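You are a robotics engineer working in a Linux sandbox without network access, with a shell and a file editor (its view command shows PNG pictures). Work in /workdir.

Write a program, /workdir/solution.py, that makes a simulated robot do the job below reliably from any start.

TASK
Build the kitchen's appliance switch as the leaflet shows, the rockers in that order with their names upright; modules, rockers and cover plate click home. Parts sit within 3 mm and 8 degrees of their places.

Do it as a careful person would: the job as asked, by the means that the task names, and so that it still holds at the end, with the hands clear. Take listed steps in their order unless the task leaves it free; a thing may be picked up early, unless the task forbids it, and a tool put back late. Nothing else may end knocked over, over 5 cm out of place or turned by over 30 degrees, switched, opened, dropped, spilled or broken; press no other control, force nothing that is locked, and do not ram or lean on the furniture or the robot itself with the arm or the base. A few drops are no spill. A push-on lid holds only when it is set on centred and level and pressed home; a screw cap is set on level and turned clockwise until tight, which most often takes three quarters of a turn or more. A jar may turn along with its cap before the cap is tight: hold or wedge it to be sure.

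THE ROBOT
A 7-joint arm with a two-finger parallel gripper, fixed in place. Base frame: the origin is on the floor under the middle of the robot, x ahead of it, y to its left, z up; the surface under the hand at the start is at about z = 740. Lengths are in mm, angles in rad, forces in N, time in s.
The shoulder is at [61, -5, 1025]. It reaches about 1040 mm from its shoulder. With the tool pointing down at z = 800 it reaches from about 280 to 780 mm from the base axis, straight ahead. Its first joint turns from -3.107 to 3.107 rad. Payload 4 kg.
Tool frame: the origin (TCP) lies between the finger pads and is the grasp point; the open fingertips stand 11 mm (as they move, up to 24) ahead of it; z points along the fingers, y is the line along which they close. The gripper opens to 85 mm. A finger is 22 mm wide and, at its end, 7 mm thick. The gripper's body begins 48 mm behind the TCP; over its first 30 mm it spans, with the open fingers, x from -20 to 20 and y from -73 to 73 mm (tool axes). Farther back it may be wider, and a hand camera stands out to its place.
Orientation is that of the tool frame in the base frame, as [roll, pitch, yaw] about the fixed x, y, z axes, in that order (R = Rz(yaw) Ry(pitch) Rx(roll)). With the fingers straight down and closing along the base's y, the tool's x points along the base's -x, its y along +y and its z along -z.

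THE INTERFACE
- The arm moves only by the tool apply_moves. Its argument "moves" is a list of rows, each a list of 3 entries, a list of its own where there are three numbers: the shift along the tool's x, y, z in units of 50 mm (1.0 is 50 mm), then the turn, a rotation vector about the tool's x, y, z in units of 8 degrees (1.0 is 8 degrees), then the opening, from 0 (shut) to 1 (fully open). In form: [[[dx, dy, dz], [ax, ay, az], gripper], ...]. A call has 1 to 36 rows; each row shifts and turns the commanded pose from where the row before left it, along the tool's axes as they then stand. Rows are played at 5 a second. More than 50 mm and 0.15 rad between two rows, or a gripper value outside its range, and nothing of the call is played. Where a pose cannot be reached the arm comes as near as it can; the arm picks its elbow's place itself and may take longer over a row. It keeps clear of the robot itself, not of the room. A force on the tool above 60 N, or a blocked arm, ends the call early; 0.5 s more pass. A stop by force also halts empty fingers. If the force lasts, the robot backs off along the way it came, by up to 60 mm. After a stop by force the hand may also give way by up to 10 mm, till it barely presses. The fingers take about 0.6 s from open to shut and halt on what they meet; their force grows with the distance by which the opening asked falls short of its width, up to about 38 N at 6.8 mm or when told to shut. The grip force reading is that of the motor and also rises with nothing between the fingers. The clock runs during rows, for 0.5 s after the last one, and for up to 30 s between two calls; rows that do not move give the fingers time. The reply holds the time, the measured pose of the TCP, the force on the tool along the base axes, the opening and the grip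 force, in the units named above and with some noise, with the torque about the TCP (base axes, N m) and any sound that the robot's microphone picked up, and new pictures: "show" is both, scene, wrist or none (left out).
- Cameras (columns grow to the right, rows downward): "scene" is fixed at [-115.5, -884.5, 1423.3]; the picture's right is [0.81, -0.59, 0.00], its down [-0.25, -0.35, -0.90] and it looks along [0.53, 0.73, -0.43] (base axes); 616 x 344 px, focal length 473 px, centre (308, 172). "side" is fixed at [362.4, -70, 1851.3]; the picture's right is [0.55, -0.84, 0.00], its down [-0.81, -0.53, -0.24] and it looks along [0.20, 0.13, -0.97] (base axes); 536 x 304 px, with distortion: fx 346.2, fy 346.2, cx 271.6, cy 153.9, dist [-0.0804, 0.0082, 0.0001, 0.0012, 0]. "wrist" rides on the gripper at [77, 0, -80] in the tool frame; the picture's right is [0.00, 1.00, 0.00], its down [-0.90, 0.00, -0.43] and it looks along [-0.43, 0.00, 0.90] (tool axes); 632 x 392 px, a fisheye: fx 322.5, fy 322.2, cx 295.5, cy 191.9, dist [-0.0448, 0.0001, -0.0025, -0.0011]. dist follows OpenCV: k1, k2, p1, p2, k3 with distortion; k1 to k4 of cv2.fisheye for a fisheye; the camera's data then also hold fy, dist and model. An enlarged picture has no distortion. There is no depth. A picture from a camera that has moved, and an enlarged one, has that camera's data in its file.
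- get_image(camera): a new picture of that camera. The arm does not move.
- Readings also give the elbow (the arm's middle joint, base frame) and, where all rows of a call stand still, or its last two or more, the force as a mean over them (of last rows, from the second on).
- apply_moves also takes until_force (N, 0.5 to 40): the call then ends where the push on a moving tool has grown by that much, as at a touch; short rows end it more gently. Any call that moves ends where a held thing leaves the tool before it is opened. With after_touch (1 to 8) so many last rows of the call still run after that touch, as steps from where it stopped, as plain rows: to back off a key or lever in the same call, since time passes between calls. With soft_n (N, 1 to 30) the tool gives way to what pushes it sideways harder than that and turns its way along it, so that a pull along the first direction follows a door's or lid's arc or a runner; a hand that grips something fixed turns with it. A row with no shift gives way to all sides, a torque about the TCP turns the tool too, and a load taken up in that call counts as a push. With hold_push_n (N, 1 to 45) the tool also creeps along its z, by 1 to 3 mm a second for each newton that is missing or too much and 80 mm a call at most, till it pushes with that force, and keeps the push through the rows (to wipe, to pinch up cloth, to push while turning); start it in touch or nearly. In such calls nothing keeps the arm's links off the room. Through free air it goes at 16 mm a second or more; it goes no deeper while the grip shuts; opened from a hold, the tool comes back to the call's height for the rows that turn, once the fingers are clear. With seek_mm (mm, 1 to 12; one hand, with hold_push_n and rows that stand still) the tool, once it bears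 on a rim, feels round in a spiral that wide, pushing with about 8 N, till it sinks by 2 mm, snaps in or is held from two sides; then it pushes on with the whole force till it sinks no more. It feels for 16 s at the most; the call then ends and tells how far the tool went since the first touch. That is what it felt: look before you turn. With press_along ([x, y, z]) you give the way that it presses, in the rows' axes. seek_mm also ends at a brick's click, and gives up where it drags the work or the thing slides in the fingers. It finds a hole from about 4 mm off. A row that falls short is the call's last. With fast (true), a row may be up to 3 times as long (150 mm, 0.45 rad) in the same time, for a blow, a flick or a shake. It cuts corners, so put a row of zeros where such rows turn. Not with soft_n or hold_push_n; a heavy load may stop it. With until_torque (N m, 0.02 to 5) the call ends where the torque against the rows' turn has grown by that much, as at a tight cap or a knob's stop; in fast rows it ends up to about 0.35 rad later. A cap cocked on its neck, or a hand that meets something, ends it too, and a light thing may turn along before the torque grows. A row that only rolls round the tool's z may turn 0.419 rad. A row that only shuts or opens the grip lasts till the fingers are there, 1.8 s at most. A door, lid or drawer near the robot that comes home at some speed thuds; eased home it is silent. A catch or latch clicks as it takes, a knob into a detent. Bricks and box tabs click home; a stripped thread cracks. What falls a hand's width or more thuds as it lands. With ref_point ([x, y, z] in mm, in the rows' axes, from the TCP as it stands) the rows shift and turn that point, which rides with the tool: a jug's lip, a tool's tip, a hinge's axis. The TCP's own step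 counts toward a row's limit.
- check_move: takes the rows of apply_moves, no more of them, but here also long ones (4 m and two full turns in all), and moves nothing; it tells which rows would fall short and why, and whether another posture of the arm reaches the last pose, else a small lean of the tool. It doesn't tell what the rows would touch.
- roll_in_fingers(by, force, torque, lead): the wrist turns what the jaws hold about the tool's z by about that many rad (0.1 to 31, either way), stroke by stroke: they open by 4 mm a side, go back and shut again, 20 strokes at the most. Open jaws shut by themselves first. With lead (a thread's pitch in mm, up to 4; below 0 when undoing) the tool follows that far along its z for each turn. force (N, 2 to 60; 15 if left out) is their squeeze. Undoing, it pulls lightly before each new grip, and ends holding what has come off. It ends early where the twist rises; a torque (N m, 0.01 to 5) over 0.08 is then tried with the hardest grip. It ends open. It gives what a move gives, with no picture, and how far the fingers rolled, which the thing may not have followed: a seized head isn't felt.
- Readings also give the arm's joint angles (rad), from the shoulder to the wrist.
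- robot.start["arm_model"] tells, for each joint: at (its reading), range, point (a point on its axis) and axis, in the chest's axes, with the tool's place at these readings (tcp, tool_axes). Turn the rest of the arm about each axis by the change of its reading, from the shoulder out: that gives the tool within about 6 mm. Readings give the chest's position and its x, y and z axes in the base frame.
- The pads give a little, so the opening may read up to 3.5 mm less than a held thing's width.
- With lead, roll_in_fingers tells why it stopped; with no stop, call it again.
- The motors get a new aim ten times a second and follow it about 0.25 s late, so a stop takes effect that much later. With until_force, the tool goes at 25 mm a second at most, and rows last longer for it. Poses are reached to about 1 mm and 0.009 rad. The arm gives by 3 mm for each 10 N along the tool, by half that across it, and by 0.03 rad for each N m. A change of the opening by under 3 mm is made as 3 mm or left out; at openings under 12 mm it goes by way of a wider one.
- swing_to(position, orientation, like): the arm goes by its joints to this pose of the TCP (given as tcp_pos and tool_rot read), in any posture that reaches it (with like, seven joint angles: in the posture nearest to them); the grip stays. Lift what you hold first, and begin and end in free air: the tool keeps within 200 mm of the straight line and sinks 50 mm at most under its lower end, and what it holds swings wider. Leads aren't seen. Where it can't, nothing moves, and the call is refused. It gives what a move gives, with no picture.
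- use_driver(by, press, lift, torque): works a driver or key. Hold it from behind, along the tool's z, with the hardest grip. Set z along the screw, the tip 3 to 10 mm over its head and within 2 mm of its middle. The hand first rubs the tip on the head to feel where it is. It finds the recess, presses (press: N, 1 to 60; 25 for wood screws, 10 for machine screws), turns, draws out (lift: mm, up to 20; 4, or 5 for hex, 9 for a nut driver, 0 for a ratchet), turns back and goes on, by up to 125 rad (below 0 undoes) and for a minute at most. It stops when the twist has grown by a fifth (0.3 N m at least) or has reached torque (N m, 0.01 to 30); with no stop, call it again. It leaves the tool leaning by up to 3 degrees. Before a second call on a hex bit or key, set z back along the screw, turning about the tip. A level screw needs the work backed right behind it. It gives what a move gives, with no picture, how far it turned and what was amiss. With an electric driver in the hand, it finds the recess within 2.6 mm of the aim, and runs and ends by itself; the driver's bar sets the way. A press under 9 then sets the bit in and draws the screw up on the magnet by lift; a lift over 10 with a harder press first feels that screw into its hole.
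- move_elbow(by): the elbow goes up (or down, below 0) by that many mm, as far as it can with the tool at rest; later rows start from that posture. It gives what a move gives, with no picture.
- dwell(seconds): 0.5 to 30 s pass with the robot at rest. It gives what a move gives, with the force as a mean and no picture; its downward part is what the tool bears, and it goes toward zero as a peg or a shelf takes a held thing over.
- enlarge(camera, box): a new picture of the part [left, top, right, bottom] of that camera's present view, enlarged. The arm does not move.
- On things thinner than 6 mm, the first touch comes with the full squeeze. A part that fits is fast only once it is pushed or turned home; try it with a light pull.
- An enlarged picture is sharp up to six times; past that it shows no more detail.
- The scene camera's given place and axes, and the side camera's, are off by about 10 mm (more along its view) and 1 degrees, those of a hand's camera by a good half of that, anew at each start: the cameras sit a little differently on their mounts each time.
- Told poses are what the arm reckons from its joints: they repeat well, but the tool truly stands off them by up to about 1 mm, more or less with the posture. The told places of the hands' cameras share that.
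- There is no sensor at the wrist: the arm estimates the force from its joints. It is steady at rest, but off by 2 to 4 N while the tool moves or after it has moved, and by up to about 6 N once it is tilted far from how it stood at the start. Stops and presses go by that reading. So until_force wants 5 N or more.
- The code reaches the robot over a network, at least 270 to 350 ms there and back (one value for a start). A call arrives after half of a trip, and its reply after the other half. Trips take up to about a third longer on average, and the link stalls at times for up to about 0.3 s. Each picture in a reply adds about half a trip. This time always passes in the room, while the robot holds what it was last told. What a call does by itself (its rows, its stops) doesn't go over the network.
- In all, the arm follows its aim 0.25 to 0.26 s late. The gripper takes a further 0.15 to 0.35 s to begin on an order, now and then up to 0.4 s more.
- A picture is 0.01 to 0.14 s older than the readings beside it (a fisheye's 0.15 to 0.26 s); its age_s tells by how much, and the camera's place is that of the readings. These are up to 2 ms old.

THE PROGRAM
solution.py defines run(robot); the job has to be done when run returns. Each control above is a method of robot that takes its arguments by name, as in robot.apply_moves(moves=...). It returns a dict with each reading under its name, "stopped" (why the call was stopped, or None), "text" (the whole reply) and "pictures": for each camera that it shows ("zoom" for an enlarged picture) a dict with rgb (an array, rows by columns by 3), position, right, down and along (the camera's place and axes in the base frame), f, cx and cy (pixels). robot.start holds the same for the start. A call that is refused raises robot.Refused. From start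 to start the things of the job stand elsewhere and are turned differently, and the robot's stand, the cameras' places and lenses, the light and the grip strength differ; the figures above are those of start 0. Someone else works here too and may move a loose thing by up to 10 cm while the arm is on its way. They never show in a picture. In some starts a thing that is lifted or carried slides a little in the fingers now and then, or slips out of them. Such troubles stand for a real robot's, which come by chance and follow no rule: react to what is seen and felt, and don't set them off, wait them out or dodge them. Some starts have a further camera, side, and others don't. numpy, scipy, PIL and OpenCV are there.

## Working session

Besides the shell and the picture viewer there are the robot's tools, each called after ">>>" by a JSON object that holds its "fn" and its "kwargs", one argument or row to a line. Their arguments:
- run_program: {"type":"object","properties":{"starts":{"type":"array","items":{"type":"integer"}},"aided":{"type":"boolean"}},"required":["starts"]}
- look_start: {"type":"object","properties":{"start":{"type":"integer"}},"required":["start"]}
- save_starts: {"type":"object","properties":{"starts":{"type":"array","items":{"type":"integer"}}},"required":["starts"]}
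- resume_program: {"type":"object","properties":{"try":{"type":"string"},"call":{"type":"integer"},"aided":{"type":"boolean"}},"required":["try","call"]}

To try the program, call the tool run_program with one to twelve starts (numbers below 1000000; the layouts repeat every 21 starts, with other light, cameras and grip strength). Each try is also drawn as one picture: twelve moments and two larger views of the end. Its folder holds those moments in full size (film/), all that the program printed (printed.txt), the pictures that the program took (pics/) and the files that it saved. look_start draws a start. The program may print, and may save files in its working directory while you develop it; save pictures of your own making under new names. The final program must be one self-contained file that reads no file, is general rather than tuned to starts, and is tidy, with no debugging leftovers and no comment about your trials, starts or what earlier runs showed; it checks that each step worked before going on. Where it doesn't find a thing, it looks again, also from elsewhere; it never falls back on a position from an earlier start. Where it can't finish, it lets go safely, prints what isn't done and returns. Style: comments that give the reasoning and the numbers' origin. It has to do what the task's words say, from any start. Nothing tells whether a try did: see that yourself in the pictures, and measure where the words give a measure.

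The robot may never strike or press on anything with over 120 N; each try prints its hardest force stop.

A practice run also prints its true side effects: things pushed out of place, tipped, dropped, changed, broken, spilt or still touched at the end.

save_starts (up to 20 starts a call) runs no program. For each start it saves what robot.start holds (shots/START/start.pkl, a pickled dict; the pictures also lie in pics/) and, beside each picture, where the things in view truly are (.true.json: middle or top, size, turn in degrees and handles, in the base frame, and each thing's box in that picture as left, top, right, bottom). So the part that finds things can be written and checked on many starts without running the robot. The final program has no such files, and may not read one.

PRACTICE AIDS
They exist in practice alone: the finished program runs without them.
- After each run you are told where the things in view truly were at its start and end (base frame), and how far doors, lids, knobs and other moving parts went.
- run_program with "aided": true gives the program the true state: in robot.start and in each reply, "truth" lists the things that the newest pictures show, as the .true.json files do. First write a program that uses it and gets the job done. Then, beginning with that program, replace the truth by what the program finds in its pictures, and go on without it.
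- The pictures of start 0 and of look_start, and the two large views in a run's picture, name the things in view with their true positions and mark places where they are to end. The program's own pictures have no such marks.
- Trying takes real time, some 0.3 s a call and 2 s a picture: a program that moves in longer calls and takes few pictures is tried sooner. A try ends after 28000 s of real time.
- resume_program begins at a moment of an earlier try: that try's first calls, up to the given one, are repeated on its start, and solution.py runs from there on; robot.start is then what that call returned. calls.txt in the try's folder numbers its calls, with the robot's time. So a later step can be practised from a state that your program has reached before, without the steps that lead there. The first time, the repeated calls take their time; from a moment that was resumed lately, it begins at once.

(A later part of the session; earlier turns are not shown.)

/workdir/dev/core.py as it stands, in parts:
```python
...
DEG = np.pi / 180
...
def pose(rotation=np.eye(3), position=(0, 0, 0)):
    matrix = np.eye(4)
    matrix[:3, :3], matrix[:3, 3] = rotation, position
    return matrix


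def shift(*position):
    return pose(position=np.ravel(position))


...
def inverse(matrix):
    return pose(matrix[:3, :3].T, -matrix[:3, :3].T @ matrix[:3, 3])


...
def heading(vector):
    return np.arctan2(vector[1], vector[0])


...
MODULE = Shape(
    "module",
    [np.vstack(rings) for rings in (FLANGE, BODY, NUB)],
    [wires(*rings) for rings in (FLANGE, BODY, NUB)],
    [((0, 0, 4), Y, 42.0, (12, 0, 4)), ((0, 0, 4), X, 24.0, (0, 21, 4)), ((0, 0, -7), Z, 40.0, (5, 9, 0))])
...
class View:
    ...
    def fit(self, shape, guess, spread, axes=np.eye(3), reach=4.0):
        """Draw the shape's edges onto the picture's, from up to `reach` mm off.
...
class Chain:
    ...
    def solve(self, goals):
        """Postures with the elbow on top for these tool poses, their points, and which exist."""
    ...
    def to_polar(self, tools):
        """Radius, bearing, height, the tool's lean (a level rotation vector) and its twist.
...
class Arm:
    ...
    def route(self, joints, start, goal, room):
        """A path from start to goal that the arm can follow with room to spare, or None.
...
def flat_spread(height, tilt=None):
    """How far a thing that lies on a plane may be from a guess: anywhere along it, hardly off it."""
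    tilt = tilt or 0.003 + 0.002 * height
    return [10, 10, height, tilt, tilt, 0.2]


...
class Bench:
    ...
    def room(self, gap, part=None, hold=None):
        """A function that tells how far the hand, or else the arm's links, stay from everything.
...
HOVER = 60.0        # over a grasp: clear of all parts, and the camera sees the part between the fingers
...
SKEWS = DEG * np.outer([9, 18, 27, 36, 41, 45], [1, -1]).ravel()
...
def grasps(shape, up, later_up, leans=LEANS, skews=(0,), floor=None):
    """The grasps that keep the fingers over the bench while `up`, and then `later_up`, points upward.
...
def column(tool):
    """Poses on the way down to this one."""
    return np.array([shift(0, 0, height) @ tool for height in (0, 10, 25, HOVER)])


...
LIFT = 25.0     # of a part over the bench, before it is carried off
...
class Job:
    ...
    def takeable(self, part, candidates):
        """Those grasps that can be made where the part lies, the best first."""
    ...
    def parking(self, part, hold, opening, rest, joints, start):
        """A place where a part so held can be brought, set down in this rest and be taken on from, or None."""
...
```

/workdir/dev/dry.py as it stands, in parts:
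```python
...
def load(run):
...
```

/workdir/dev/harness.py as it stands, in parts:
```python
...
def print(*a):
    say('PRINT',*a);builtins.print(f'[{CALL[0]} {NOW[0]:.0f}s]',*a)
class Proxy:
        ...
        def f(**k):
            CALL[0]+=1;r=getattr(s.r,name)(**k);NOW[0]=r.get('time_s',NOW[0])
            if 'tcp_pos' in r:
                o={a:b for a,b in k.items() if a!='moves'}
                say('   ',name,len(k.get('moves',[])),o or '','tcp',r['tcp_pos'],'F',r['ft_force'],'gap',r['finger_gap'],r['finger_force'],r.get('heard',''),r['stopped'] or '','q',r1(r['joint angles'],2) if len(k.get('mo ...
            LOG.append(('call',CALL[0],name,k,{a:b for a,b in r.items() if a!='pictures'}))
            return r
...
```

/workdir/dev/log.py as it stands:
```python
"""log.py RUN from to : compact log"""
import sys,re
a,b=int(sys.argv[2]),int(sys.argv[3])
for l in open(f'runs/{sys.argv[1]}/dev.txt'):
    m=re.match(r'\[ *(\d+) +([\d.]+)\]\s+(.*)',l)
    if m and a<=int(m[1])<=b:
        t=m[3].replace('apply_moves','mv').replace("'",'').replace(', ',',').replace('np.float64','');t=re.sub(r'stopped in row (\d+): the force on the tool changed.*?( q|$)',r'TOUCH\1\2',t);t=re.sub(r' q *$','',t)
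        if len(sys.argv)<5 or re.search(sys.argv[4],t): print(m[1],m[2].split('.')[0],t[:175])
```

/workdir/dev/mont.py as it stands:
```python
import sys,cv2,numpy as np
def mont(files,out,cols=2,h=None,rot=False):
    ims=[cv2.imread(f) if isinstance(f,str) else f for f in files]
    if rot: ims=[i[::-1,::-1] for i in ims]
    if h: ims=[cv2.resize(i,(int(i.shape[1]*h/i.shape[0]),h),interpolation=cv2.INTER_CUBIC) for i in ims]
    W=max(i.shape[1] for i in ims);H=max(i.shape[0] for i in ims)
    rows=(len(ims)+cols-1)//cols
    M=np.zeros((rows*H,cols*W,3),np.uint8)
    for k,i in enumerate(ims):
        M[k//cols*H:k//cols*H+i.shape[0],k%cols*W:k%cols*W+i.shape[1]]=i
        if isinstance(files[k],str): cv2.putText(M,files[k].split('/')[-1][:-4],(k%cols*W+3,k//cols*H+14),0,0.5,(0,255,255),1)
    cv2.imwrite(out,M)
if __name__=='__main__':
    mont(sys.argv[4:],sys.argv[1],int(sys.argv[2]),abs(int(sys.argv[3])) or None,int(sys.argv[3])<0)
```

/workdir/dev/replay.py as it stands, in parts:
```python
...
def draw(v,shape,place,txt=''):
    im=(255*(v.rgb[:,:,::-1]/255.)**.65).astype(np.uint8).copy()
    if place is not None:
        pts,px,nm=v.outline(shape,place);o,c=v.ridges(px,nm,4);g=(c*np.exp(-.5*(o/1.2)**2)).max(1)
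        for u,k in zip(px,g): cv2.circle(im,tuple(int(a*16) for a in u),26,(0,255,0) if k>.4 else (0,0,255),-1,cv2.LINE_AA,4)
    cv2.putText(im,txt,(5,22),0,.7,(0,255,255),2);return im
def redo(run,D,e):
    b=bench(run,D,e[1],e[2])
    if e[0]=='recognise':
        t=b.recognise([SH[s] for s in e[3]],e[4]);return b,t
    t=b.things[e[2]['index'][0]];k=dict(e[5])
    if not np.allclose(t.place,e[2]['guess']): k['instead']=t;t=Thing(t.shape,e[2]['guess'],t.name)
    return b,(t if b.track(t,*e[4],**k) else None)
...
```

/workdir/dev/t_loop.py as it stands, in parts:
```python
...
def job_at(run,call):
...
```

```bash
cd /workdir && python3 dev/log.py 012_start4 64 80 && echo ---- && python3 dev/log.py 012_start4 238 256 && echo ---- && python3 dev/log.py 012_start4 405 428
```

```text
64 141 locate [-0.2,-0.1,-0.2,-0.3,1.5,-0.3] 0.9 178 0.12
65 141 track frame True moved [-0.35,-0.5,0.82] [-0.1,0.3,0.0] 0.73 0.51
65 141 > mount [module]
65 141 relocation module (cost,(0.2),w,42.0,lean,0) 0.55
65 141 > take [module]
66 146 mv 12  tcp [756.5,155.6,828.2] F [1.2,0.7,-1.1] gap 55.8 0.1   q [0.24,1.25,0.16,0.37,-0.16,1.52,-0.32]
67 146 scan 13 -> 13 0.23
68 146 track module True moved [0.29,0.38,-1.09] [0.2,-0.1,-0.0] 0.76 0.41
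69 149 mv 2  tcp [755.0,156.0,812.8] F [0.9,1.1,-0.6] gap 55.8 0.0  
70 152 mv 9 {until_force: 8} tcp [755.3,155.8,768.6] F [0.6,1.1,0.3] gap 55.8 0.0   q [0.25,1.29,0.16,0.48,-0.16,1.38,-0.3]
71 154 mv 1  tcp [755.1,156.0,768.0] F [0.9,1.0,0.5] gap 0.0 37.8  
72 155 mv 1  tcp [755.1,156.0,768.1] F [0.8,1.1,0.5] gap 56.6 0.1  
72 155 PRINT Trying again: the fingers did not close on the module.
72 155 > recover []
73 157 mv 2  tcp [755.1,156.0,798.7] F [0.6,0.2,-2.4] gap 56.6 0.0  
73 157 relocation module (cost,(0.54),w,42.0,lean,20) 0.39
73 157 > take [module]
74 159 mv 4  tcp [751.6,156.4,828.1] F [0.2,1.2,-0.5] gap 56.6 0.0  
76 159 recognise [module,rocker] [802.0,215.0] -> module [807.9,210.3,752.5,0.6,86.5,-12.4] 0.71 3.06
76 159 scan 13 -> 13 3.3
77 159 scan 13 -> 13 0.23
77 159 PRINT Trying again: the module is no longer where it was.
77 159 > recover []
78 165 mv 2  tcp [751.9,156.5,857.8] F [0.5,1.8,0.2] gap 56.6 0.1  
78 165 relocation module (cost,(0.54),w,42.0,lean,20) 0.39
78 165 > take [module]
79 167 mv 3  tcp [807.3,210.6,827.2] F [-0.9,0.8,-0.7] gap 56.6 0.0  
80 167 scan 13 -> 13 0.24
----
238 444 scan 10 -> 10 0.18
239 444 track module True moved [0.2,0.88,-0.38] [0.0,0.8,-0.0] 0.81 0.22
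240 447 mv 2  tcp [509.5,471.8,811.8] F [1.1,1.4,0.4] gap 56.2 0.0  
241 450 mv 10 {until_force: 8} tcp [509.3,472.3,766.7] F [0.3,1.4,0.4] gap 56.2 0.0   q [0.36,1.08,-0.23,1.4,-0.92,0.72,2.08]
242 452 mv 1  tcp [509.2,472.3,767.1] F [0.3,1.5,0.8] gap 42.1 46.5  
243 453 mv 2  tcp [509.2,471.7,792.7] F [1.6,1.9,-1.3] gap 42.1 46.6  
243 453 > park []
244 453 track module True moved [-4.82,-1.0,-1.38] [0.0,-3.3,-0.0] 0.61 0.22
245 456 mv 19  tcp [512.0,454.1,841.9] F [0.9,3.2,1.3] gap 3.1 2.8  stopped in row 5: the held thing left the tool; the commanded pose is now the measured one q [0.41,0.87,-0.14,1.47,
245 456 PRINT Trying again: the arm did not get there (stopped in row 5: the held thing left the tool; the commanded pose is now the measured one).
245 456 > recover []
246 457 mv 2  tcp [511.7,454.3,871.1] F [0.4,1.6,-1.3] gap 0.0 35.3  
246 457 relocation module (cost,(0.97),w,42.0,lean,45) 0.26
246 457 > take [module]
247 464 mv 18  tcp [385.4,446.0,825.0] F [-0.3,3.7,-0.8] gap 56.6 0.0   q [1.87,1.13,1.0,1.56,-0.12,0.78,-1.52]
248 467 move_elbow 0 {by: 200} tcp [385.8,446.1,825.8] F [0.6,4.9,-1.9] gap 56.6 0.0  
249 467 scan 9 -> 9 0.2
250 467 track module True moved [-0.31,0.56,-0.18] [-0.0,0.5,0.0] 0.84 0.2
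251 469 mv 2  tcp [385.9,446.6,809.7] F [0.1,3.6,-0.3] gap 56.6 0.2  
252 472 mv 9 {until_force: 8} tcp [386.1,446.8,764.6] F [1.0,2.9,0.3] gap 56.6 0.1   q [1.44,1.02,0.17,1.53,0.84,0.9,-2.32]
253 474 mv 1  tcp [386.1,446.7,764.6] F [1.0,2.9,0.2] gap 42.1 46.7  
254 475 mv 1  tcp [385.6,446.2,789.8] F [-0.6,3.6,-1.9] gap 42.1 46.4  
254 475 > park []
255 475 track module True moved [1.51,0.69,-0.06] [-0.3,0.6,-0.5] 0.85 0.19
256 481 mv 21  tcp [518.3,228.7,801.7] F [0.7,1.7,-0.5] gap 42.1 46.7   q [-0.48,1.02,-0.86,1.92,-0.03,0.26,-1.72]
----
405 745 mv 1  tcp [561.0,-118.9,766.4] F [-0.4,2.1,-0.1] gap 30.0 46.1  
406 746 mv 2  tcp [560.7,-119.0,791.2] F [1.0,1.5,-0.5] gap 30.0 46.4  
406 746 > set_in []
407 752 mv 24  tcp [652.0,80.1,857.9] F [-0.3,1.1,-1.8] gap 30.0 46.5   q [0.0,0.87,-0.27,1.16,0.22,1.15,1.29]
408 752 track blue rocker True moved [0.06,-0.05,-0.01] [-0.0,0.2,0.2] 0.94 0.44
409 752 locate [0.2,0.3,0.4,-6.3,-2.6,-0.1] 0.75 399 0.21
410 754 mv 1  tcp [652.1,79.6,855.1] F [0.0,1.7,-0.2] gap 30.0 46.5  
411 756 mv 3 {until_force: 8} tcp [651.9,79.7,843.9] F [-0.4,1.8,0.7] gap 30.0 46.1  
412 758 mv 6 {until_force: 8} tcp [651.0,80.8,837.1] F [0.5,2.0,0.1] gap 30.0 46.4  TOUCH6
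413 759 mv 1  tcp [650.4,80.7,857.0] F [0.2,2.6,-2.1] gap 30.0 46.5  
414 759 track blue rocker True moved [0.06,0.8,-0.09] [0.0,-0.2,0.1] 0.88 0.44
415 759 locate [0.3,0.5,0.5,-6.0,-1.9,0.1] 0.75 399 0.2
416 762 mv 1  tcp [650.4,80.6,856.3] F [-0.5,2.6,-2.1] gap 30.0 46.7  
417 763 mv 3 {until_force: 8} tcp [651.2,80.6,844.7] F [0.7,1.2,-0.3] gap 30.0 46.4  
418 765 mv 6 {until_force: 8} tcp [651.3,80.7,837.2] F [-0.1,1.9,0.4] gap 30.0 45.9  TOUCH6
419 766 mv 1  tcp [650.7,80.5,857.0] F [0.0,1.5,-1.3] gap 30.0 46.5  
420 766 track blue rocker True moved [-0.87,0.43,1.01] [0.4,-0.1,0.2] 0.88 0.45
421 766 locate [0.3,0.1,0.4,-0.2,-1.0,-1.7] 0.76 402 0.21
422 769 mv 1  tcp [649.6,79.7,855.6] F [0.1,1.6,-0.6] gap 30.0 46.5  
423 770 mv 3 {until_force: 8} tcp [650.0,79.7,844.2] F [0.5,1.6,-0.2] gap 30.0 46.7  
424 773 mv 6 {until_force: 8} tcp [650.7,80.6,837.2] F [0.4,1.9,-0.1] gap 30.0 45.7  TOUCH6
425 774 mv 1  tcp [649.9,80.7,857.3] F [0.7,2.5,-1.2] gap 30.0 46.2  
425 774 PRINT Trying again: the blue rocker does not go in.
425 774 > recover []
426 775 mv 2  tcp [650.9,81.2,888.2] F [0.1,1.8,-1.7] gap 30.0 46.6  
426 775 > park []
427 775 track blue rocker True moved [-0.54,0.42,-0.98] [0.0,0.4,0.2] 0.9 0.45
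428 779 mv 11  tcp [519.1,201.0,790.2] F [-0.2,1.9,-0.9] gap 30.0 46.2   q [0.22,0.79,-0.3,1.63,0.3,0.78,1.08]
```

```bash
cd /workdir && python3 dev/log.py 012_start4 340 470 "until_force|hold_push|track .*rocker|> (mount|press|set_in)|locate" | cut -c1-140 | head -64
```

```text
340 633 mv 8 {hold_push_n: 27} tcp [652.7,30.3,839.1] F [-8.4,0.3,26.5] gap 0.0 37.1   q [0.23,0.87,0.37,1.22,-0.32,1.1,1.74]
341 635 mv 8 {hold_push_n: 36} tcp [652.3,30.2,838.0] F [-13.3,0.7,35.1] gap 0.0 37.3 snap  q [0.23,0.88,0.37,1.23,-0.32,1.1,1.74]
342 637 > mount [red rocker]
345 639 track red rocker True moved [-0.3,-0.74,0.26] [-0.0,0.1,0.2] 0.97 0.49
347 644 mv 9 {until_force: 8} tcp [758.8,83.1,766.7] F [2.7,1.5,-1.1] gap 44.5 0.0   q [0.2,1.25,0.35,0.59,-0.35,1.33,1.59]
349 647 > set_in []
351 650 track red rocker True moved [0.67,0.7,-1.16] [0.2,0.0,0.1] 0.8 0.42
352 650 locate [0.2,0.2,0.3,-3.6,-1.9,1.8] 0.78 384 0.17
354 653 mv 1 {until_force: 8} tcp [650.7,130.8,846.3] F [0.0,2.0,-2.0] gap 30.0 46.6  
355 656 mv 6 {until_force: 8} tcp [650.9,131.6,837.8] F [-0.3,2.1,0.2] gap 30.0 47.3  TOUCH6
357 658 > press [red rocker]
359 662 mv 7 {until_force: 6} tcp [650.9,130.5,846.6] F [1.2,0.7,0.2] gap 0.0 36.6  TOUCH7 q [0.38,0.89,0.36,1.16,-0.3,1.15,1.55]
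360 665 mv 8 {hold_push_n: 18} tcp [652.3,130.7,846.0] F [-2.7,1.1,17.7] gap 0.0 36.7   q [0.38,0.89,0.35,1.16,-0.3,1.14,1.55]
361 667 mv 8 {hold_push_n: 27} tcp [651.9,130.9,844.9] F [-8.4,-0.2,27.5] gap 0.0 37.3 snap  q [0.38,0.89,0.35,1.16,-0.3,1.13,1.55]
362 668 > mount [orange rocker]
366 675 track orange rocker True moved [-0.08,-0.37,0.38] [-0.1,0.0,0.0] 0.96 0.43
368 680 mv 10 {until_force: 8} tcp [671.3,-109.6,766.4] F [0.9,2.5,-0.2] gap 44.5 0.0   q [-0.11,1.01,0.14,1.14,-0.14,1.0,0.98]
370 684 > set_in []
372 689 track orange rocker True moved [0.64,0.29,-0.76] [-0.1,-0.1,0.1] 0.88 0.41
373 689 locate [0.0,0.3,0.4,-5.9,-2.1,0.5] 0.78 416 0.18
375 693 mv 3 {until_force: 8} tcp [650.8,106.6,845.0] F [0.5,2.2,-0.5] gap 30.0 46.0  
376 695 mv 6 {until_force: 8} tcp [651.3,106.7,837.0] F [1.1,1.9,-0.3] gap 30.0 46.4  TOUCH6
378 698 > press [orange rocker]
380 703 mv 8 {until_force: 6} tcp [650.9,105.7,846.8] F [0.7,1.7,0.9] gap 0.0 37.3  TOUCH8 q [0.13,0.87,-0.09,1.16,0.08,1.11,1.34]
381 705 mv 8 {hold_push_n: 18} tcp [651.4,106.0,845.2] F [-5.3,1.1,17.4] gap 0.0 37.0 snap  q [0.13,0.87,-0.1,1.17,0.08,1.1,1.34]
382 707 > mount [blue rocker]
385 711 track blue rocker True moved [0.51,0.23,0.28] [0.0,0.0,0.1] 0.93 0.21
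387 716 mv 9 {until_force: 8} tcp [856.1,-294.6,768.2] F [0.2,3.0,-1.7] gap 36.7 0.0   q [-0.43,1.25,0.0,0.77,-0.38,0.58,0.63]
390 718 track blue rocker True moved [-0.45,0.47,1.74] [-1.5,0.1,-0.1] 0.89 0.2
393 724 track blue rocker True moved [-0.24,-0.91,-2.7] [0.1,0.2,0.3] 0.97 0.43
395 728 mv 5 {until_force: 6} tcp [556.9,-124.1,771.5] F [0.1,2.9,-0.5] gap 22.6 46.4  TOUCH5
398 731 track blue rocker True moved [-0.03,-1.33,1.13] [-0.1,0.0,0.2] 0.97 0.45
402 737 track blue rocker True moved [-0.2,0.02,-0.26] [0.0,0.1,-0.0] 0.97 0.51
404 742 mv 10 {until_force: 8} tcp [560.9,-118.9,765.9] F [-0.3,2.1,-0.1] gap 43.7 0.1   q [-0.04,0.84,0.32,1.61,-0.34,0.76,-0.18]
406 746 > set_in []
408 752 track blue rocker True moved [0.06,-0.05,-0.01] [-0.0,0.2,0.2] 0.94 0.44
409 752 locate [0.2,0.3,0.4,-6.3,-2.6,-0.1] 0.75 399 0.21
411 756 mv 3 {until_force: 8} tcp [651.9,79.7,843.9] F [-0.4,1.8,0.7] gap 30.0 46.1  
412 758 mv 6 {until_force: 8} tcp [651.0,80.8,837.1] F [0.5,2.0,0.1] gap 30.0 46.4  TOUCH6
414 759 track blue rocker True moved [0.06,0.8,-0.09] [0.0,-0.2,0.1] 0.88 0.44
415 759 locate [0.3,0.5,0.5,-6.0,-1.9,0.1] 0.75 399 0.2
417 763 mv 3 {until_force: 8} tcp [651.2,80.6,844.7] F [0.7,1.2,-0.3] gap 30.0 46.4  
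418 765 mv 6 {until_force: 8} tcp [651.3,80.7,837.2] F [-0.1,1.9,0.4] gap 30.0 45.9  TOUCH6
420 766 track blue rocker True moved [-0.87,0.43,1.01] [0.4,-0.1,0.2] 0.88 0.45
421 766 locate [0.3,0.1,0.4,-0.2,-1.0,-1.7] 0.76 402 0.21
423 770 mv 3 {until_force: 8} tcp [650.0,79.7,844.2] F [0.5,1.6,-0.2] gap 30.0 46.7  
424 773 mv 6 {until_force: 8} tcp [650.7,80.6,837.2] F [0.4,1.9,-0.1] gap 30.0 45.7  TOUCH6
427 775 track blue rocker True moved [-0.54,0.42,-0.98] [0.0,0.4,0.2] 0.9 0.45
429 779 track blue rocker True moved [-0.61,-0.17,-0.06] [-0.4,0.0,-0.2] 0.95 0.47
431 783 mv 5 {until_force: 6} tcp [519.3,200.9,766.9] F [0.5,1.9,-0.4] gap 30.0 46.8  TOUCH5
434 786 track blue rocker True moved [-0.94,0.16,0.93] [-0.0,-0.0,-0.1] 0.95 0.47
437 788 track blue rocker True moved [0.17,-0.2,0.11] [0.0,0.0,-0.1] 0.96 0.5
439 794 mv 9 {until_force: 8} tcp [519.7,199.7,766.1] F [1.5,2.4,-1.5] gap 44.1 0.0   q [0.23,0.83,-0.29,1.64,0.32,0.72,1.07]
441 797 > set_in []
443 800 track blue rocker True moved [-1.07,0.04,0.44] [0.4,0.4,-0.1] 0.92 0.46
444 800 locate [0.4,0.0,0.9,-1.8,-0.5,0.5] 0.77 403 0.23
446 804 mv 3 {until_force: 8} tcp [650.8,79.0,843.9] F [0.3,1.9,-0.9] gap 30.0 46.5  
447 806 mv 6 {until_force: 8} tcp [650.9,78.7,836.9] F [-0.2,2.1,0.4] gap 30.0 46.5  TOUCH6
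449 809 > press [blue rocker]
451 813 mv 8 {until_force: 6} tcp [650.6,80.7,846.7] F [0.5,2.0,0.8] gap 0.0 36.9  TOUCH8 q [-0.01,0.88,-0.3,1.18,0.26,1.12,1.27]
452 815 mv 8 {hold_push_n: 18} tcp [650.9,80.9,846.3] F [-4.0,0.9,17.7] gap 0.0 36.8   q [-0.01,0.88,-0.3,1.19,0.26,1.1,1.26]
453 818 mv 8 {hold_push_n: 27} tcp [650.5,80.8,845.4] F [-8.6,0.6,26.8] gap 0.0 37.0 snap  q [-0.01,0.88,-0.3,1.19,0.26,1.1,1.26]
454 819 > mount [green rocker]
457 824 track green rocker True moved [-0.28,0.15,-0.39] [0.0,-0.1,0.3] 0.95 0.48
```

```bash
cd /workdir && cat > dev/t_height.py <<'E'
"""in-hand measurement against the hold at the grasp; heights at the end of set_in"""
import pickle,sys,glob;sys.path.insert(0,'dev')
from replay import *
def T(r): return pose(Rotation.from_euler('xyz',r['tool_rot']).as_matrix(),r['tcp_pos'])
rows={}
for run in sys.argv[1:]:
    D=pickle.load(open(f'runs/{run}/log.pkl','rb'));L=D['log'];lastplace=None;hold0=None
    for i,e in enumerate(L):
        if e[0]=='track' and e[2]['held'] is None and e[6] is not None: lastplace=e[6]
        if e[0]=='call' and e[2]=='apply_moves' and len(e[3]['moves'])==1 and e[3]['moves'][0][2]==0 and e[4]['finger_gap']>8 and not np.any(e[3]['moves'][0][0]): hold0=inverse(T(e[4]))@lastplace
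        if e[0]=='locate' and e[2]['held'] is not None:
            w=e[2];sh=w['things'][w['held']][0];hold=w['hold']
            touch=[f for f in L[i:i+6] if f[0]=='call' and f[3].get('until_force')==8][-1]
            tool=T(touch[4]);seatz={'module':8.5,'rocker':16.5}.get(sh,0)+e[3][2,3]
            d=hold[:3,3]-hold0[:3,3]
            rows.setdefault(sh,[]).append((run[2:3]+run[9:],d[0],d[1],d[2],(tool@hold)[2,3]-seatz,(tool@hold0)[2,3]-seatz,touch[4].get('heard')=='snap'))
for sh,r in rows.items():
    print(sh)
    for run in dict.fromkeys(x[0] for x in r): print(' ',run,' | '.join(f'{x[1]:.1f} {x[3]:.1f} h{x[4]:.1f} {x[5]:.1f}'+'S'*x[6] for x in r if x[0]==run))
E
python3 dev/t_height.py 010_start0 011_start{1,2,3} 012_start{4,26,6,28}
```

```text
frame
  11 -0.5 -0.2 h0.5 0.4
  12 -0.0 -0.1 h0.4 0.3
  13 0.1 -0.2 h0.4 0.2
  24 -1.1 -0.6 h0.6 -0.0
  226 0.1 0.4 h0.1 0.5
  26 -0.4 -0.4 h0.9 0.5
  228 -0.4 0.1 h0.8 0.9
module
  11 0.1 -0.8 h1.5 0.8 | 0.3 -0.8 h1.8 1.1 | 0.2 -0.9 h2.0 1.1 | 0.0 -0.5 h1.4 1.0 | -0.0 -0.9 h1.8 0.9
  12 0.0 -0.2 h1.4 1.2 | 0.3 -0.0 h1.2 1.1 | -0.5 -0.1 h1.2 1.2 | 0.1 -0.3 h1.2 0.9 | -0.1 -0.2 h1.3 1.0
  13 -0.1 -0.8 h1.4 0.7 | 0.1 -1.0 h1.7 0.7 | -0.5 -0.3 h1.2 1.0 | -0.2 -1.1 h1.8 0.7 | -0.5 -0.2 h0.9 0.7
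  24 0.0 -1.0 h2.2 1.2 | -0.3 -0.5 h2.0 1.5 | -0.4 -0.7 h1.7 1.0 | -0.1 -1.1 h2.0 0.9 | -0.1 -0.6 h1.7 1.1
  226 0.2 -1.0 h1.3 0.3 | 0.2 -0.9 h1.4 0.5 | -0.3 -0.6 h1.1 0.5 | -0.1 -0.3 h1.0 0.7 | 1.1 -1.8 h3.3 1.5
  26 -0.5 -1.2 h2.2 0.9 | 0.1 -0.8 h1.8 0.9 | -0.7 -0.9 h1.9 1.1 | -0.4 -0.6 h1.9 1.3
  228 -0.2 -0.6 h1.8 1.2 | 0.3 -1.0 h2.0 1.0 | -0.2 -1.0 h2.2 1.2 | -0.2 -0.4 h1.6 1.2 | 0.4 -0.8 h2.0 1.2
rocker
  11 -0.1 -0.3 h2.9 2.7 | -0.0 -0.3 h3.0 2.7 | 0.1 -0.1 h2.9 2.8 | 0.2 -0.3 h2.9 2.7 | -0.5 -0.5 h2.9 2.4
  12 0.5 -0.3 h2.9 2.6 | 0.0 0.2 h2.7 2.9 | -0.1 0.1 h2.8 3.0 | 0.1 -0.3 h2.6 2.3 | -0.6 0.8 h1.9 2.8
  13 0.2 -0.4 h3.2 2.8 | -0.0 -0.2 h2.8 2.6 | 0.3 0.1 h2.5 2.6 | 0.0 -0.5 h3.2 2.7 | -0.5 0.2 h2.4 2.6 | 0.0 0.8 h2.8 3.7 | 0.5 -0.6 h3.2 2.5
  24 -0.3 -0.2 h3.0 2.8 | -1.1 0.0 h2.7 2.7 | -0.3 -0.4 h3.5 3.1 | -0.5 -0.2 h3.4 3.2 | -0.4 -0.3 h3.5 3.2 | -0.1 -0.4 h3.4 2.9 | -0.2 -0.4 h3.2 2.8 | -1.0 0.0 h2.8 2.8
  226 0.0 0.3 h2.5 2.8 | 0.4 0.1 h2.9 3.0 | 0.0 0.3 h2.3 2.6 | 0.2 -0.2 h2.4 2.3 | -0.1 0.2 h2.4 2.6
  228 0.3 -0.3 h3.8 3.6 | 0.3 -0.4 h3.8 3.4 | -0.4 0.1 h3.0 3.1 | -0.2 0.3 h3.2 3.5 | 0.2 -0.2 h3.0 2.8 | 0.1 -0.5 h3.3 2.8
cover
  11 -0.3 -0.1 h2.4 2.3
  12 -0.3 0.4 h2.3 2.8
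  13 -0.3 3.2 h2.4 5.6
  24 -0.8 -0.3 h2.9 2.6
  226 0.0 0.2 h2.0 2.2
  228 -0.3 0.1 h2.7 2.9
```

```bash
cd /workdir && python3 dev/log.py 012_start28 136 150 | cut -c1-150; echo; python3 dev/log.py 012_start6 205 216| cut -c1-150; python3 dev/log.py 012_start6 244 252| cut -c1-150; grep leaflet runs/012_start6/dev.txt | tail -1; python3 dev/replay.py 012_start28 140 144 145
```

```text
136 266 track module True moved [-0.28,-0.02,-0.58] [-0.1,0.1,0.1] 0.82 0.44
136 266 > take [module]
137 269 mv 8  tcp [479.8,279.4,851.3] F [-0.1,1.5,1.1] gap 55.6 0.0   q [0.76,0.67,0.3,1.59,-0.24,0.92,1.37]
138 269 scan 12 -> 12 0.21
139 269 track module True moved [0.51,0.4,-0.38] [0.0,0.6,0.1] 0.77 0.38
140 272 mv 2  tcp [480.6,278.8,835.9] F [0.7,0.1,1.7] gap 55.6 0.1  
141 275 mv 10 {until_force: 8} tcp [480.3,278.1,790.8] F [0.1,0.1,1.4] gap 55.6 0.0   q [0.74,0.76,0.27,1.65,-0.29,0.77,1.42]
142 277 mv 1  tcp [480.4,278.4,791.0] F [-0.4,0.2,3.9] gap 42.0 36.7  
143 278 mv 2  tcp [480.3,278.2,816.1] F [0.6,1.2,-0.8] gap 42.0 37.0  
143 278 > set_in []
144 281 mv 11  tcp [600.2,103.7,876.3] F [-0.4,0.0,1.3] gap 42.0 37.2   q [0.38,0.73,0.36,1.38,-0.28,1.08,1.59]
145 281 track module False moved [0.25,-0.15,0.4] [-0.0,0.0,-0.1] 0.4 0.37
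145 281 PRINT Trying again: the module cannot be made out in the fingers.
145 281 > recover []
146 283 mv 2  tcp [600.7,103.5,907.2] F [0.5,1.1,-0.5] gap 42.0 36.6  
146 283 > park []
147 283 track module True moved [-0.93,-0.64,-3.51] [0.0,-0.6,-0.4] 0.74 0.31
148 287 mv 13  tcp [520.2,278.3,819.6] F [1.6,1.3,-0.6] gap 42.0 36.4   q [0.65,0.78,0.21,1.48,-0.2,0.91,1.72]
149 287 track module True moved [-0.16,0.08,0.12] [-0.0,-0.5,0.1] 0.84 0.35
150 289 mv 1  tcp [521.3,277.5,806.3] F [0.4,0.9,0.5] gap 42.0 36.7  

205 395 mv 1  tcp [650.5,80.4,847.0] F [0.3,2.1,1.6] gap 0.0 36.8  
206 397 mv 8 {until_force: 6} tcp [650.5,80.7,838.5] F [-0.1,0.2,0.9] gap 0.0 36.5  TOUCH8 q [0.35,0.9,0.45,1.2,-0.39,1.14,-1.46]
207 400 mv 8 {hold_push_n: 18} tcp [650.7,80.6,838.1] F [-6.0,0.5,18.0] gap 0.0 39.9   q [0.35,0.9,0.45,1.2,-0.39,1.13,-1.46]
208 402 mv 8 {hold_push_n: 27} tcp [650.1,80.6,837.1] F [-9.2,0.2,27.7] gap 0.0 40.1 snap  q [0.35,0.9,0.45,1.21,-0.39,1.13,-1.45]
209 404 mv 3  tcp [650.0,80.4,889.2] F [-1.2,0.1,-1.8] gap 0.0 36.9  
209 404 > mount [module]
209 404 relocation module (cost,(1.06),w,42.0,lean,50) 0.29
209 404 > take [module]
210 408 mv 15  tcp [544.0,464.3,823.2] F [-0.3,1.5,-0.7] gap 55.7 0.1   q [1.55,1.08,0.85,1.63,0.26,0.2,-1.41]
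211 411 move_elbow 0 {by: 200} tcp [544.3,464.3,822.8] F [-0.2,2.5,-0.4] gap 55.7 0.1  
212 411 scan 10 -> 10 0.2
213 411 track module True moved [0.05,-2.04,1.13] [-0.3,0.4,0.1] 0.8 0.34
213 411 PRINT Trying again: the module must be taken another way.
213 411 > recover []
214 414 mv 2  tcp [544.6,464.0,852.9] F [-0.3,1.6,-0.5] gap 55.7 0.0  
214 414 relocation module (cost,(1.07),w,42.0,lean,35) 0.21
214 414 > take [module]
215 416 mv 3  tcp [544.7,461.8,824.2] F [-1.6,0.6,0.2] gap 55.7 0.2  
216 416 scan 10 -> 10 0.2
244 466 mv 1  tcp [649.4,55.2,824.5] F [1.4,-0.4,0.4] gap 56.8 0.1  
245 467 mv 1  tcp [649.4,54.7,847.0] F [-0.4,0.2,-1.2] gap 56.8 0.0  
245 467 > press [module]
246 468 mv 1  tcp [650.4,55.2,847.2] F [-1.1,0.2,-0.4] gap 0.0 40.8  
247 471 mv 8 {until_force: 6} tcp [650.4,54.9,838.6] F [-0.4,-0.2,-1.2] gap 0.0 40.2  TOUCH8 q [0.3,0.89,0.43,1.22,-0.37,1.12,-1.42]
248 474 mv 8 {hold_push_n: 18} tcp [650.7,55.0,838.3] F [-4.4,-0.7,18.3] gap 0.0 40.1   q [0.3,0.89,0.43,1.22,-0.37,1.12,-1.42]
249 476 mv 8 {hold_push_n: 27} tcp [651.4,54.9,837.1] F [-7.2,-0.5,26.8] gap 0.0 39.7 snap  q [0.3,0.89,0.43,1.22,-0.37,1.12,-1.42]
250 478 mv 3  tcp [649.4,55.2,889.3] F [1.1,1.2,0.2] gap 0.0 40.0  
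250 478 > mount [module]
250 478 relocation module None 3.36
250 478 PRINT Trying again: no module can be reached.
250 478 > recover []
251 482 mv 2  tcp [650.3,54.7,919.2] F [-0.2,-0.3,-0.8] gap 0.0 40.3  
251 482 > survey []
252 486 mv 13  tcp [684.8,-0.5,1123.8] F [-1.7,0.0,0.8] gap 0.0 40.0   q [0.07,0.44,0.13,1.13,-0.08,1.14,0.05]
[ 27   58.9] leaflet [[822.4, 68.7, 738.0, -0.1, 0.0, -89.3]] 0.98 1.47
145 track None
```

```bash
cd /workdir && cat > /tmp/t.py <<'E'
import sys;sys.path.insert(0,'dev')
from t_loop import *
j=job_at('012_start6',250);b=j.bench;arm=j.arm
part=[t for t in b.things if t.name=='module'][0];print(part.place[:3,3],part.up,np.degrees(heading(part.place[:,2])),b.level)
rest=max(part.shape.rests,key=lambda r:r[2,:3]@part.up)
for g in j.takeable(part,grasps(part.shape,part.up,rest[2,:3],skews=SKEWS))[:12]:
    tool=part.place@g.tool;q=j.chain.solve(column(tool))[0]
    rt=arm.route(arm.joints,arm.aim,shift(0,0,HOVER)@tool,b.room(g.opening))
    lifted=shift(0,0,LIFT)@tool;jt=j.chain.solve(lifted[None])[0][0]
    pk=j.parking(part,inverse(g.tool),g.opening,rest,jt,lifted)
    print(round(g.cost,2),g.width,g.opening,round(g.skew/DEG),j.chain.to_polar(tool[None])[0].round(2),q[0].round(2),q[-1].round(2),bool(rt),pk is not None)
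print('all',)
for skews in ((0,),SKEWS):
  G=grasps(part.shape,part.up,rest[2,:3],skews=skews)
  tools=np.array([part.place@g.tool for g in G]);q,sk,met=j.chain.solve(tools);fr=[b.room(g.opening)(t[None],None)[0] for g,t in zip(G,tools)]
  print(len(G),met.sum(),[(round(g.skew/DEG),g.width,round(f,1),round(np.degrees(np.arccos(-t[2,2]))),qq[[3,4,5,6]].round(2).tolist()) for g,f,m,t,qq in zip(G,fr,met,tools,q) if m][:14])
E
python3 /tmp/t.py 2>&1 | sed 's/np.float64//g'
```

```text
[944.41458748 404.04852767 750.66745459] [ 0.99840835 -0.00154858  0.05637703] -90.3637055746214 739.2272573176901
2.16 40.0 57 9 [ 9.6732e+02  4.4000e-01  7.6302e+02 -3.2000e-01 -9.6000e-01 -2.6000e-01] [ 0.59  1.6   0.33  0.25  0.47  0.46 -0.91] [ 0.6   1.47  0.29  0.36  0.47  0.47 -0.85] True False
2.23 40.0 57 9 [ 9.6812e+02  4.4000e-01  7.6204e+02 -3.4000e-01 -1.0300e+00 -2.5000e-01] [ 0.63  1.58  0.49  0.38  0.54  0.33 -1.13] [ 0.64  1.46  0.41  0.47  0.57  0.34 -1.07] True False
2.27 40.0 60 18 [ 9.6695e+02  4.4000e-01  7.6365e+02 -1.6000e-01 -9.5000e-01 -1.0000e-01] [ 0.52  1.53  0.18  0.37  0.3   0.33 -0.51] [ 0.53  1.42  0.17  0.43  0.25  0.37 -0.44] True False
2.42 40.0 62 27 [ 9.6661e+02  4.4000e-01  7.6365e+02 -1.0000e-02 -9.6000e-01  6.0000e-02] [0.44 1.5  0.02 0.44 0.01 0.24 0.03] [0.44 1.39 0.02 0.49 0.01 0.29 0.04] False True
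2.46 40.0 50 9 [ 9.6732e+02  4.4000e-01  7.6302e+02 -3.2000e-01 -9.6000e-01 -2.6000e-01] [ 0.59  1.6   0.33  0.25  0.47  0.46 -0.91] [ 0.6   1.47  0.29  0.36  0.47  0.47 -0.85] True False
2.53 40.0 50 9 [ 9.6812e+02  4.4000e-01  7.6204e+02 -3.4000e-01 -1.0300e+00 -2.5000e-01] [ 0.63  1.58  0.49  0.38  0.54  0.33 -1.13] [ 0.64  1.46  0.41  0.47  0.57  0.34 -1.07] True False
2.57 40.0 53 18 [ 9.6695e+02  4.4000e-01  7.6365e+02 -1.6000e-01 -9.5000e-01 -1.0000e-01] [ 0.52  1.53  0.18  0.37  0.3   0.33 -0.51] [ 0.53  1.42  0.17  0.43  0.25  0.37 -0.44] True False
2.72 40.0 55 27 [ 9.6661e+02  4.4000e-01  7.6365e+02 -1.0000e-02 -9.6000e-01  6.0000e-02] [0.44 1.5  0.02 0.44 0.01 0.24 0.03] [0.44 1.39 0.02 0.49 0.01 0.29 0.04] False True
all
120 0 []
1440 46 [(-45, 42.0, (-30.8), 58, [0.29, -0.53, 0.46, -2.07]), (-45, 42.0, (-30.8), 58, [0.29, -0.53, 0.46, -2.07]), (-45, 42.0, (-16.2), 58, [0.29, -0.53, 0.46, 1.07]), (-45, 42.0, (-16.2), 58, [0.29, -0.53, 0.46, 1.07]), (-41, 42.0, (-39.5), 62, [0.23, -0.65, 0.52, -1.85]), (-41, 42.0, (-39.5), 62, [0.23, -0.65, 0.52, -1.85]), (-45, 42.0, (-32.1), 62, [0.39, -0.61, 0.35, -1.84]), (-45, 42.0, (-32.1), 62, [0.39, -0.61, 0.35, -1.84]), (-41, 42.0, (-24.7), 62, [0.23, -0.65, 0.52, 1.29]), (-41, 42.0, (-24.7), 62, [0.23, -0.65, 0.52, 1.29]), (-45, 42.0, (-17.9), 62, [0.39, -0.61, 0.35, 1.31]), (-45, 42.0, (-17.9), 62, [0.39, -0.61, 0.35, 1.31]), (18, 40.0, (6.2), 55, [0.37, 0.3, 0.33, -0.51]), (18, 40.0, (3.6), 55, [0.37, 0.3, 0.33, -0.51])]
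```

```bash
cd /workdir && cat > /tmp/t2.py <<'E'
import pickle,sys;sys.path.insert(0,'dev')
from replay import *
run='runs/012_start28';D=pickle.load(open(run+'/log.pkl','rb'));ims=[]
E={e[1]:e for e in D['log'] if e[0]=='track'}
b,t=redo(run,D,E[147]);hold=inverse(b.arm.tool)@t.place;ims.append(draw(b.last,t.shape,t.place,'147'))
b,t=redo(run,D,E[145]);v=b.last;ims.append(draw(v,MODULE,b.held.place,'145 guess'))
p,s,c=v.fit(MODULE,b.arm.tool@hold,flat_spread(.5,.015),b.arm.tool[:3,[2,0,1]],2);print(s,c);ims.append(draw(v,MODULE,p,'145 best'))
mont(ims,'dev/a.png',3,450)
E
python3 /tmp/t2.py
```

```text
0.7491801737680458 169
```

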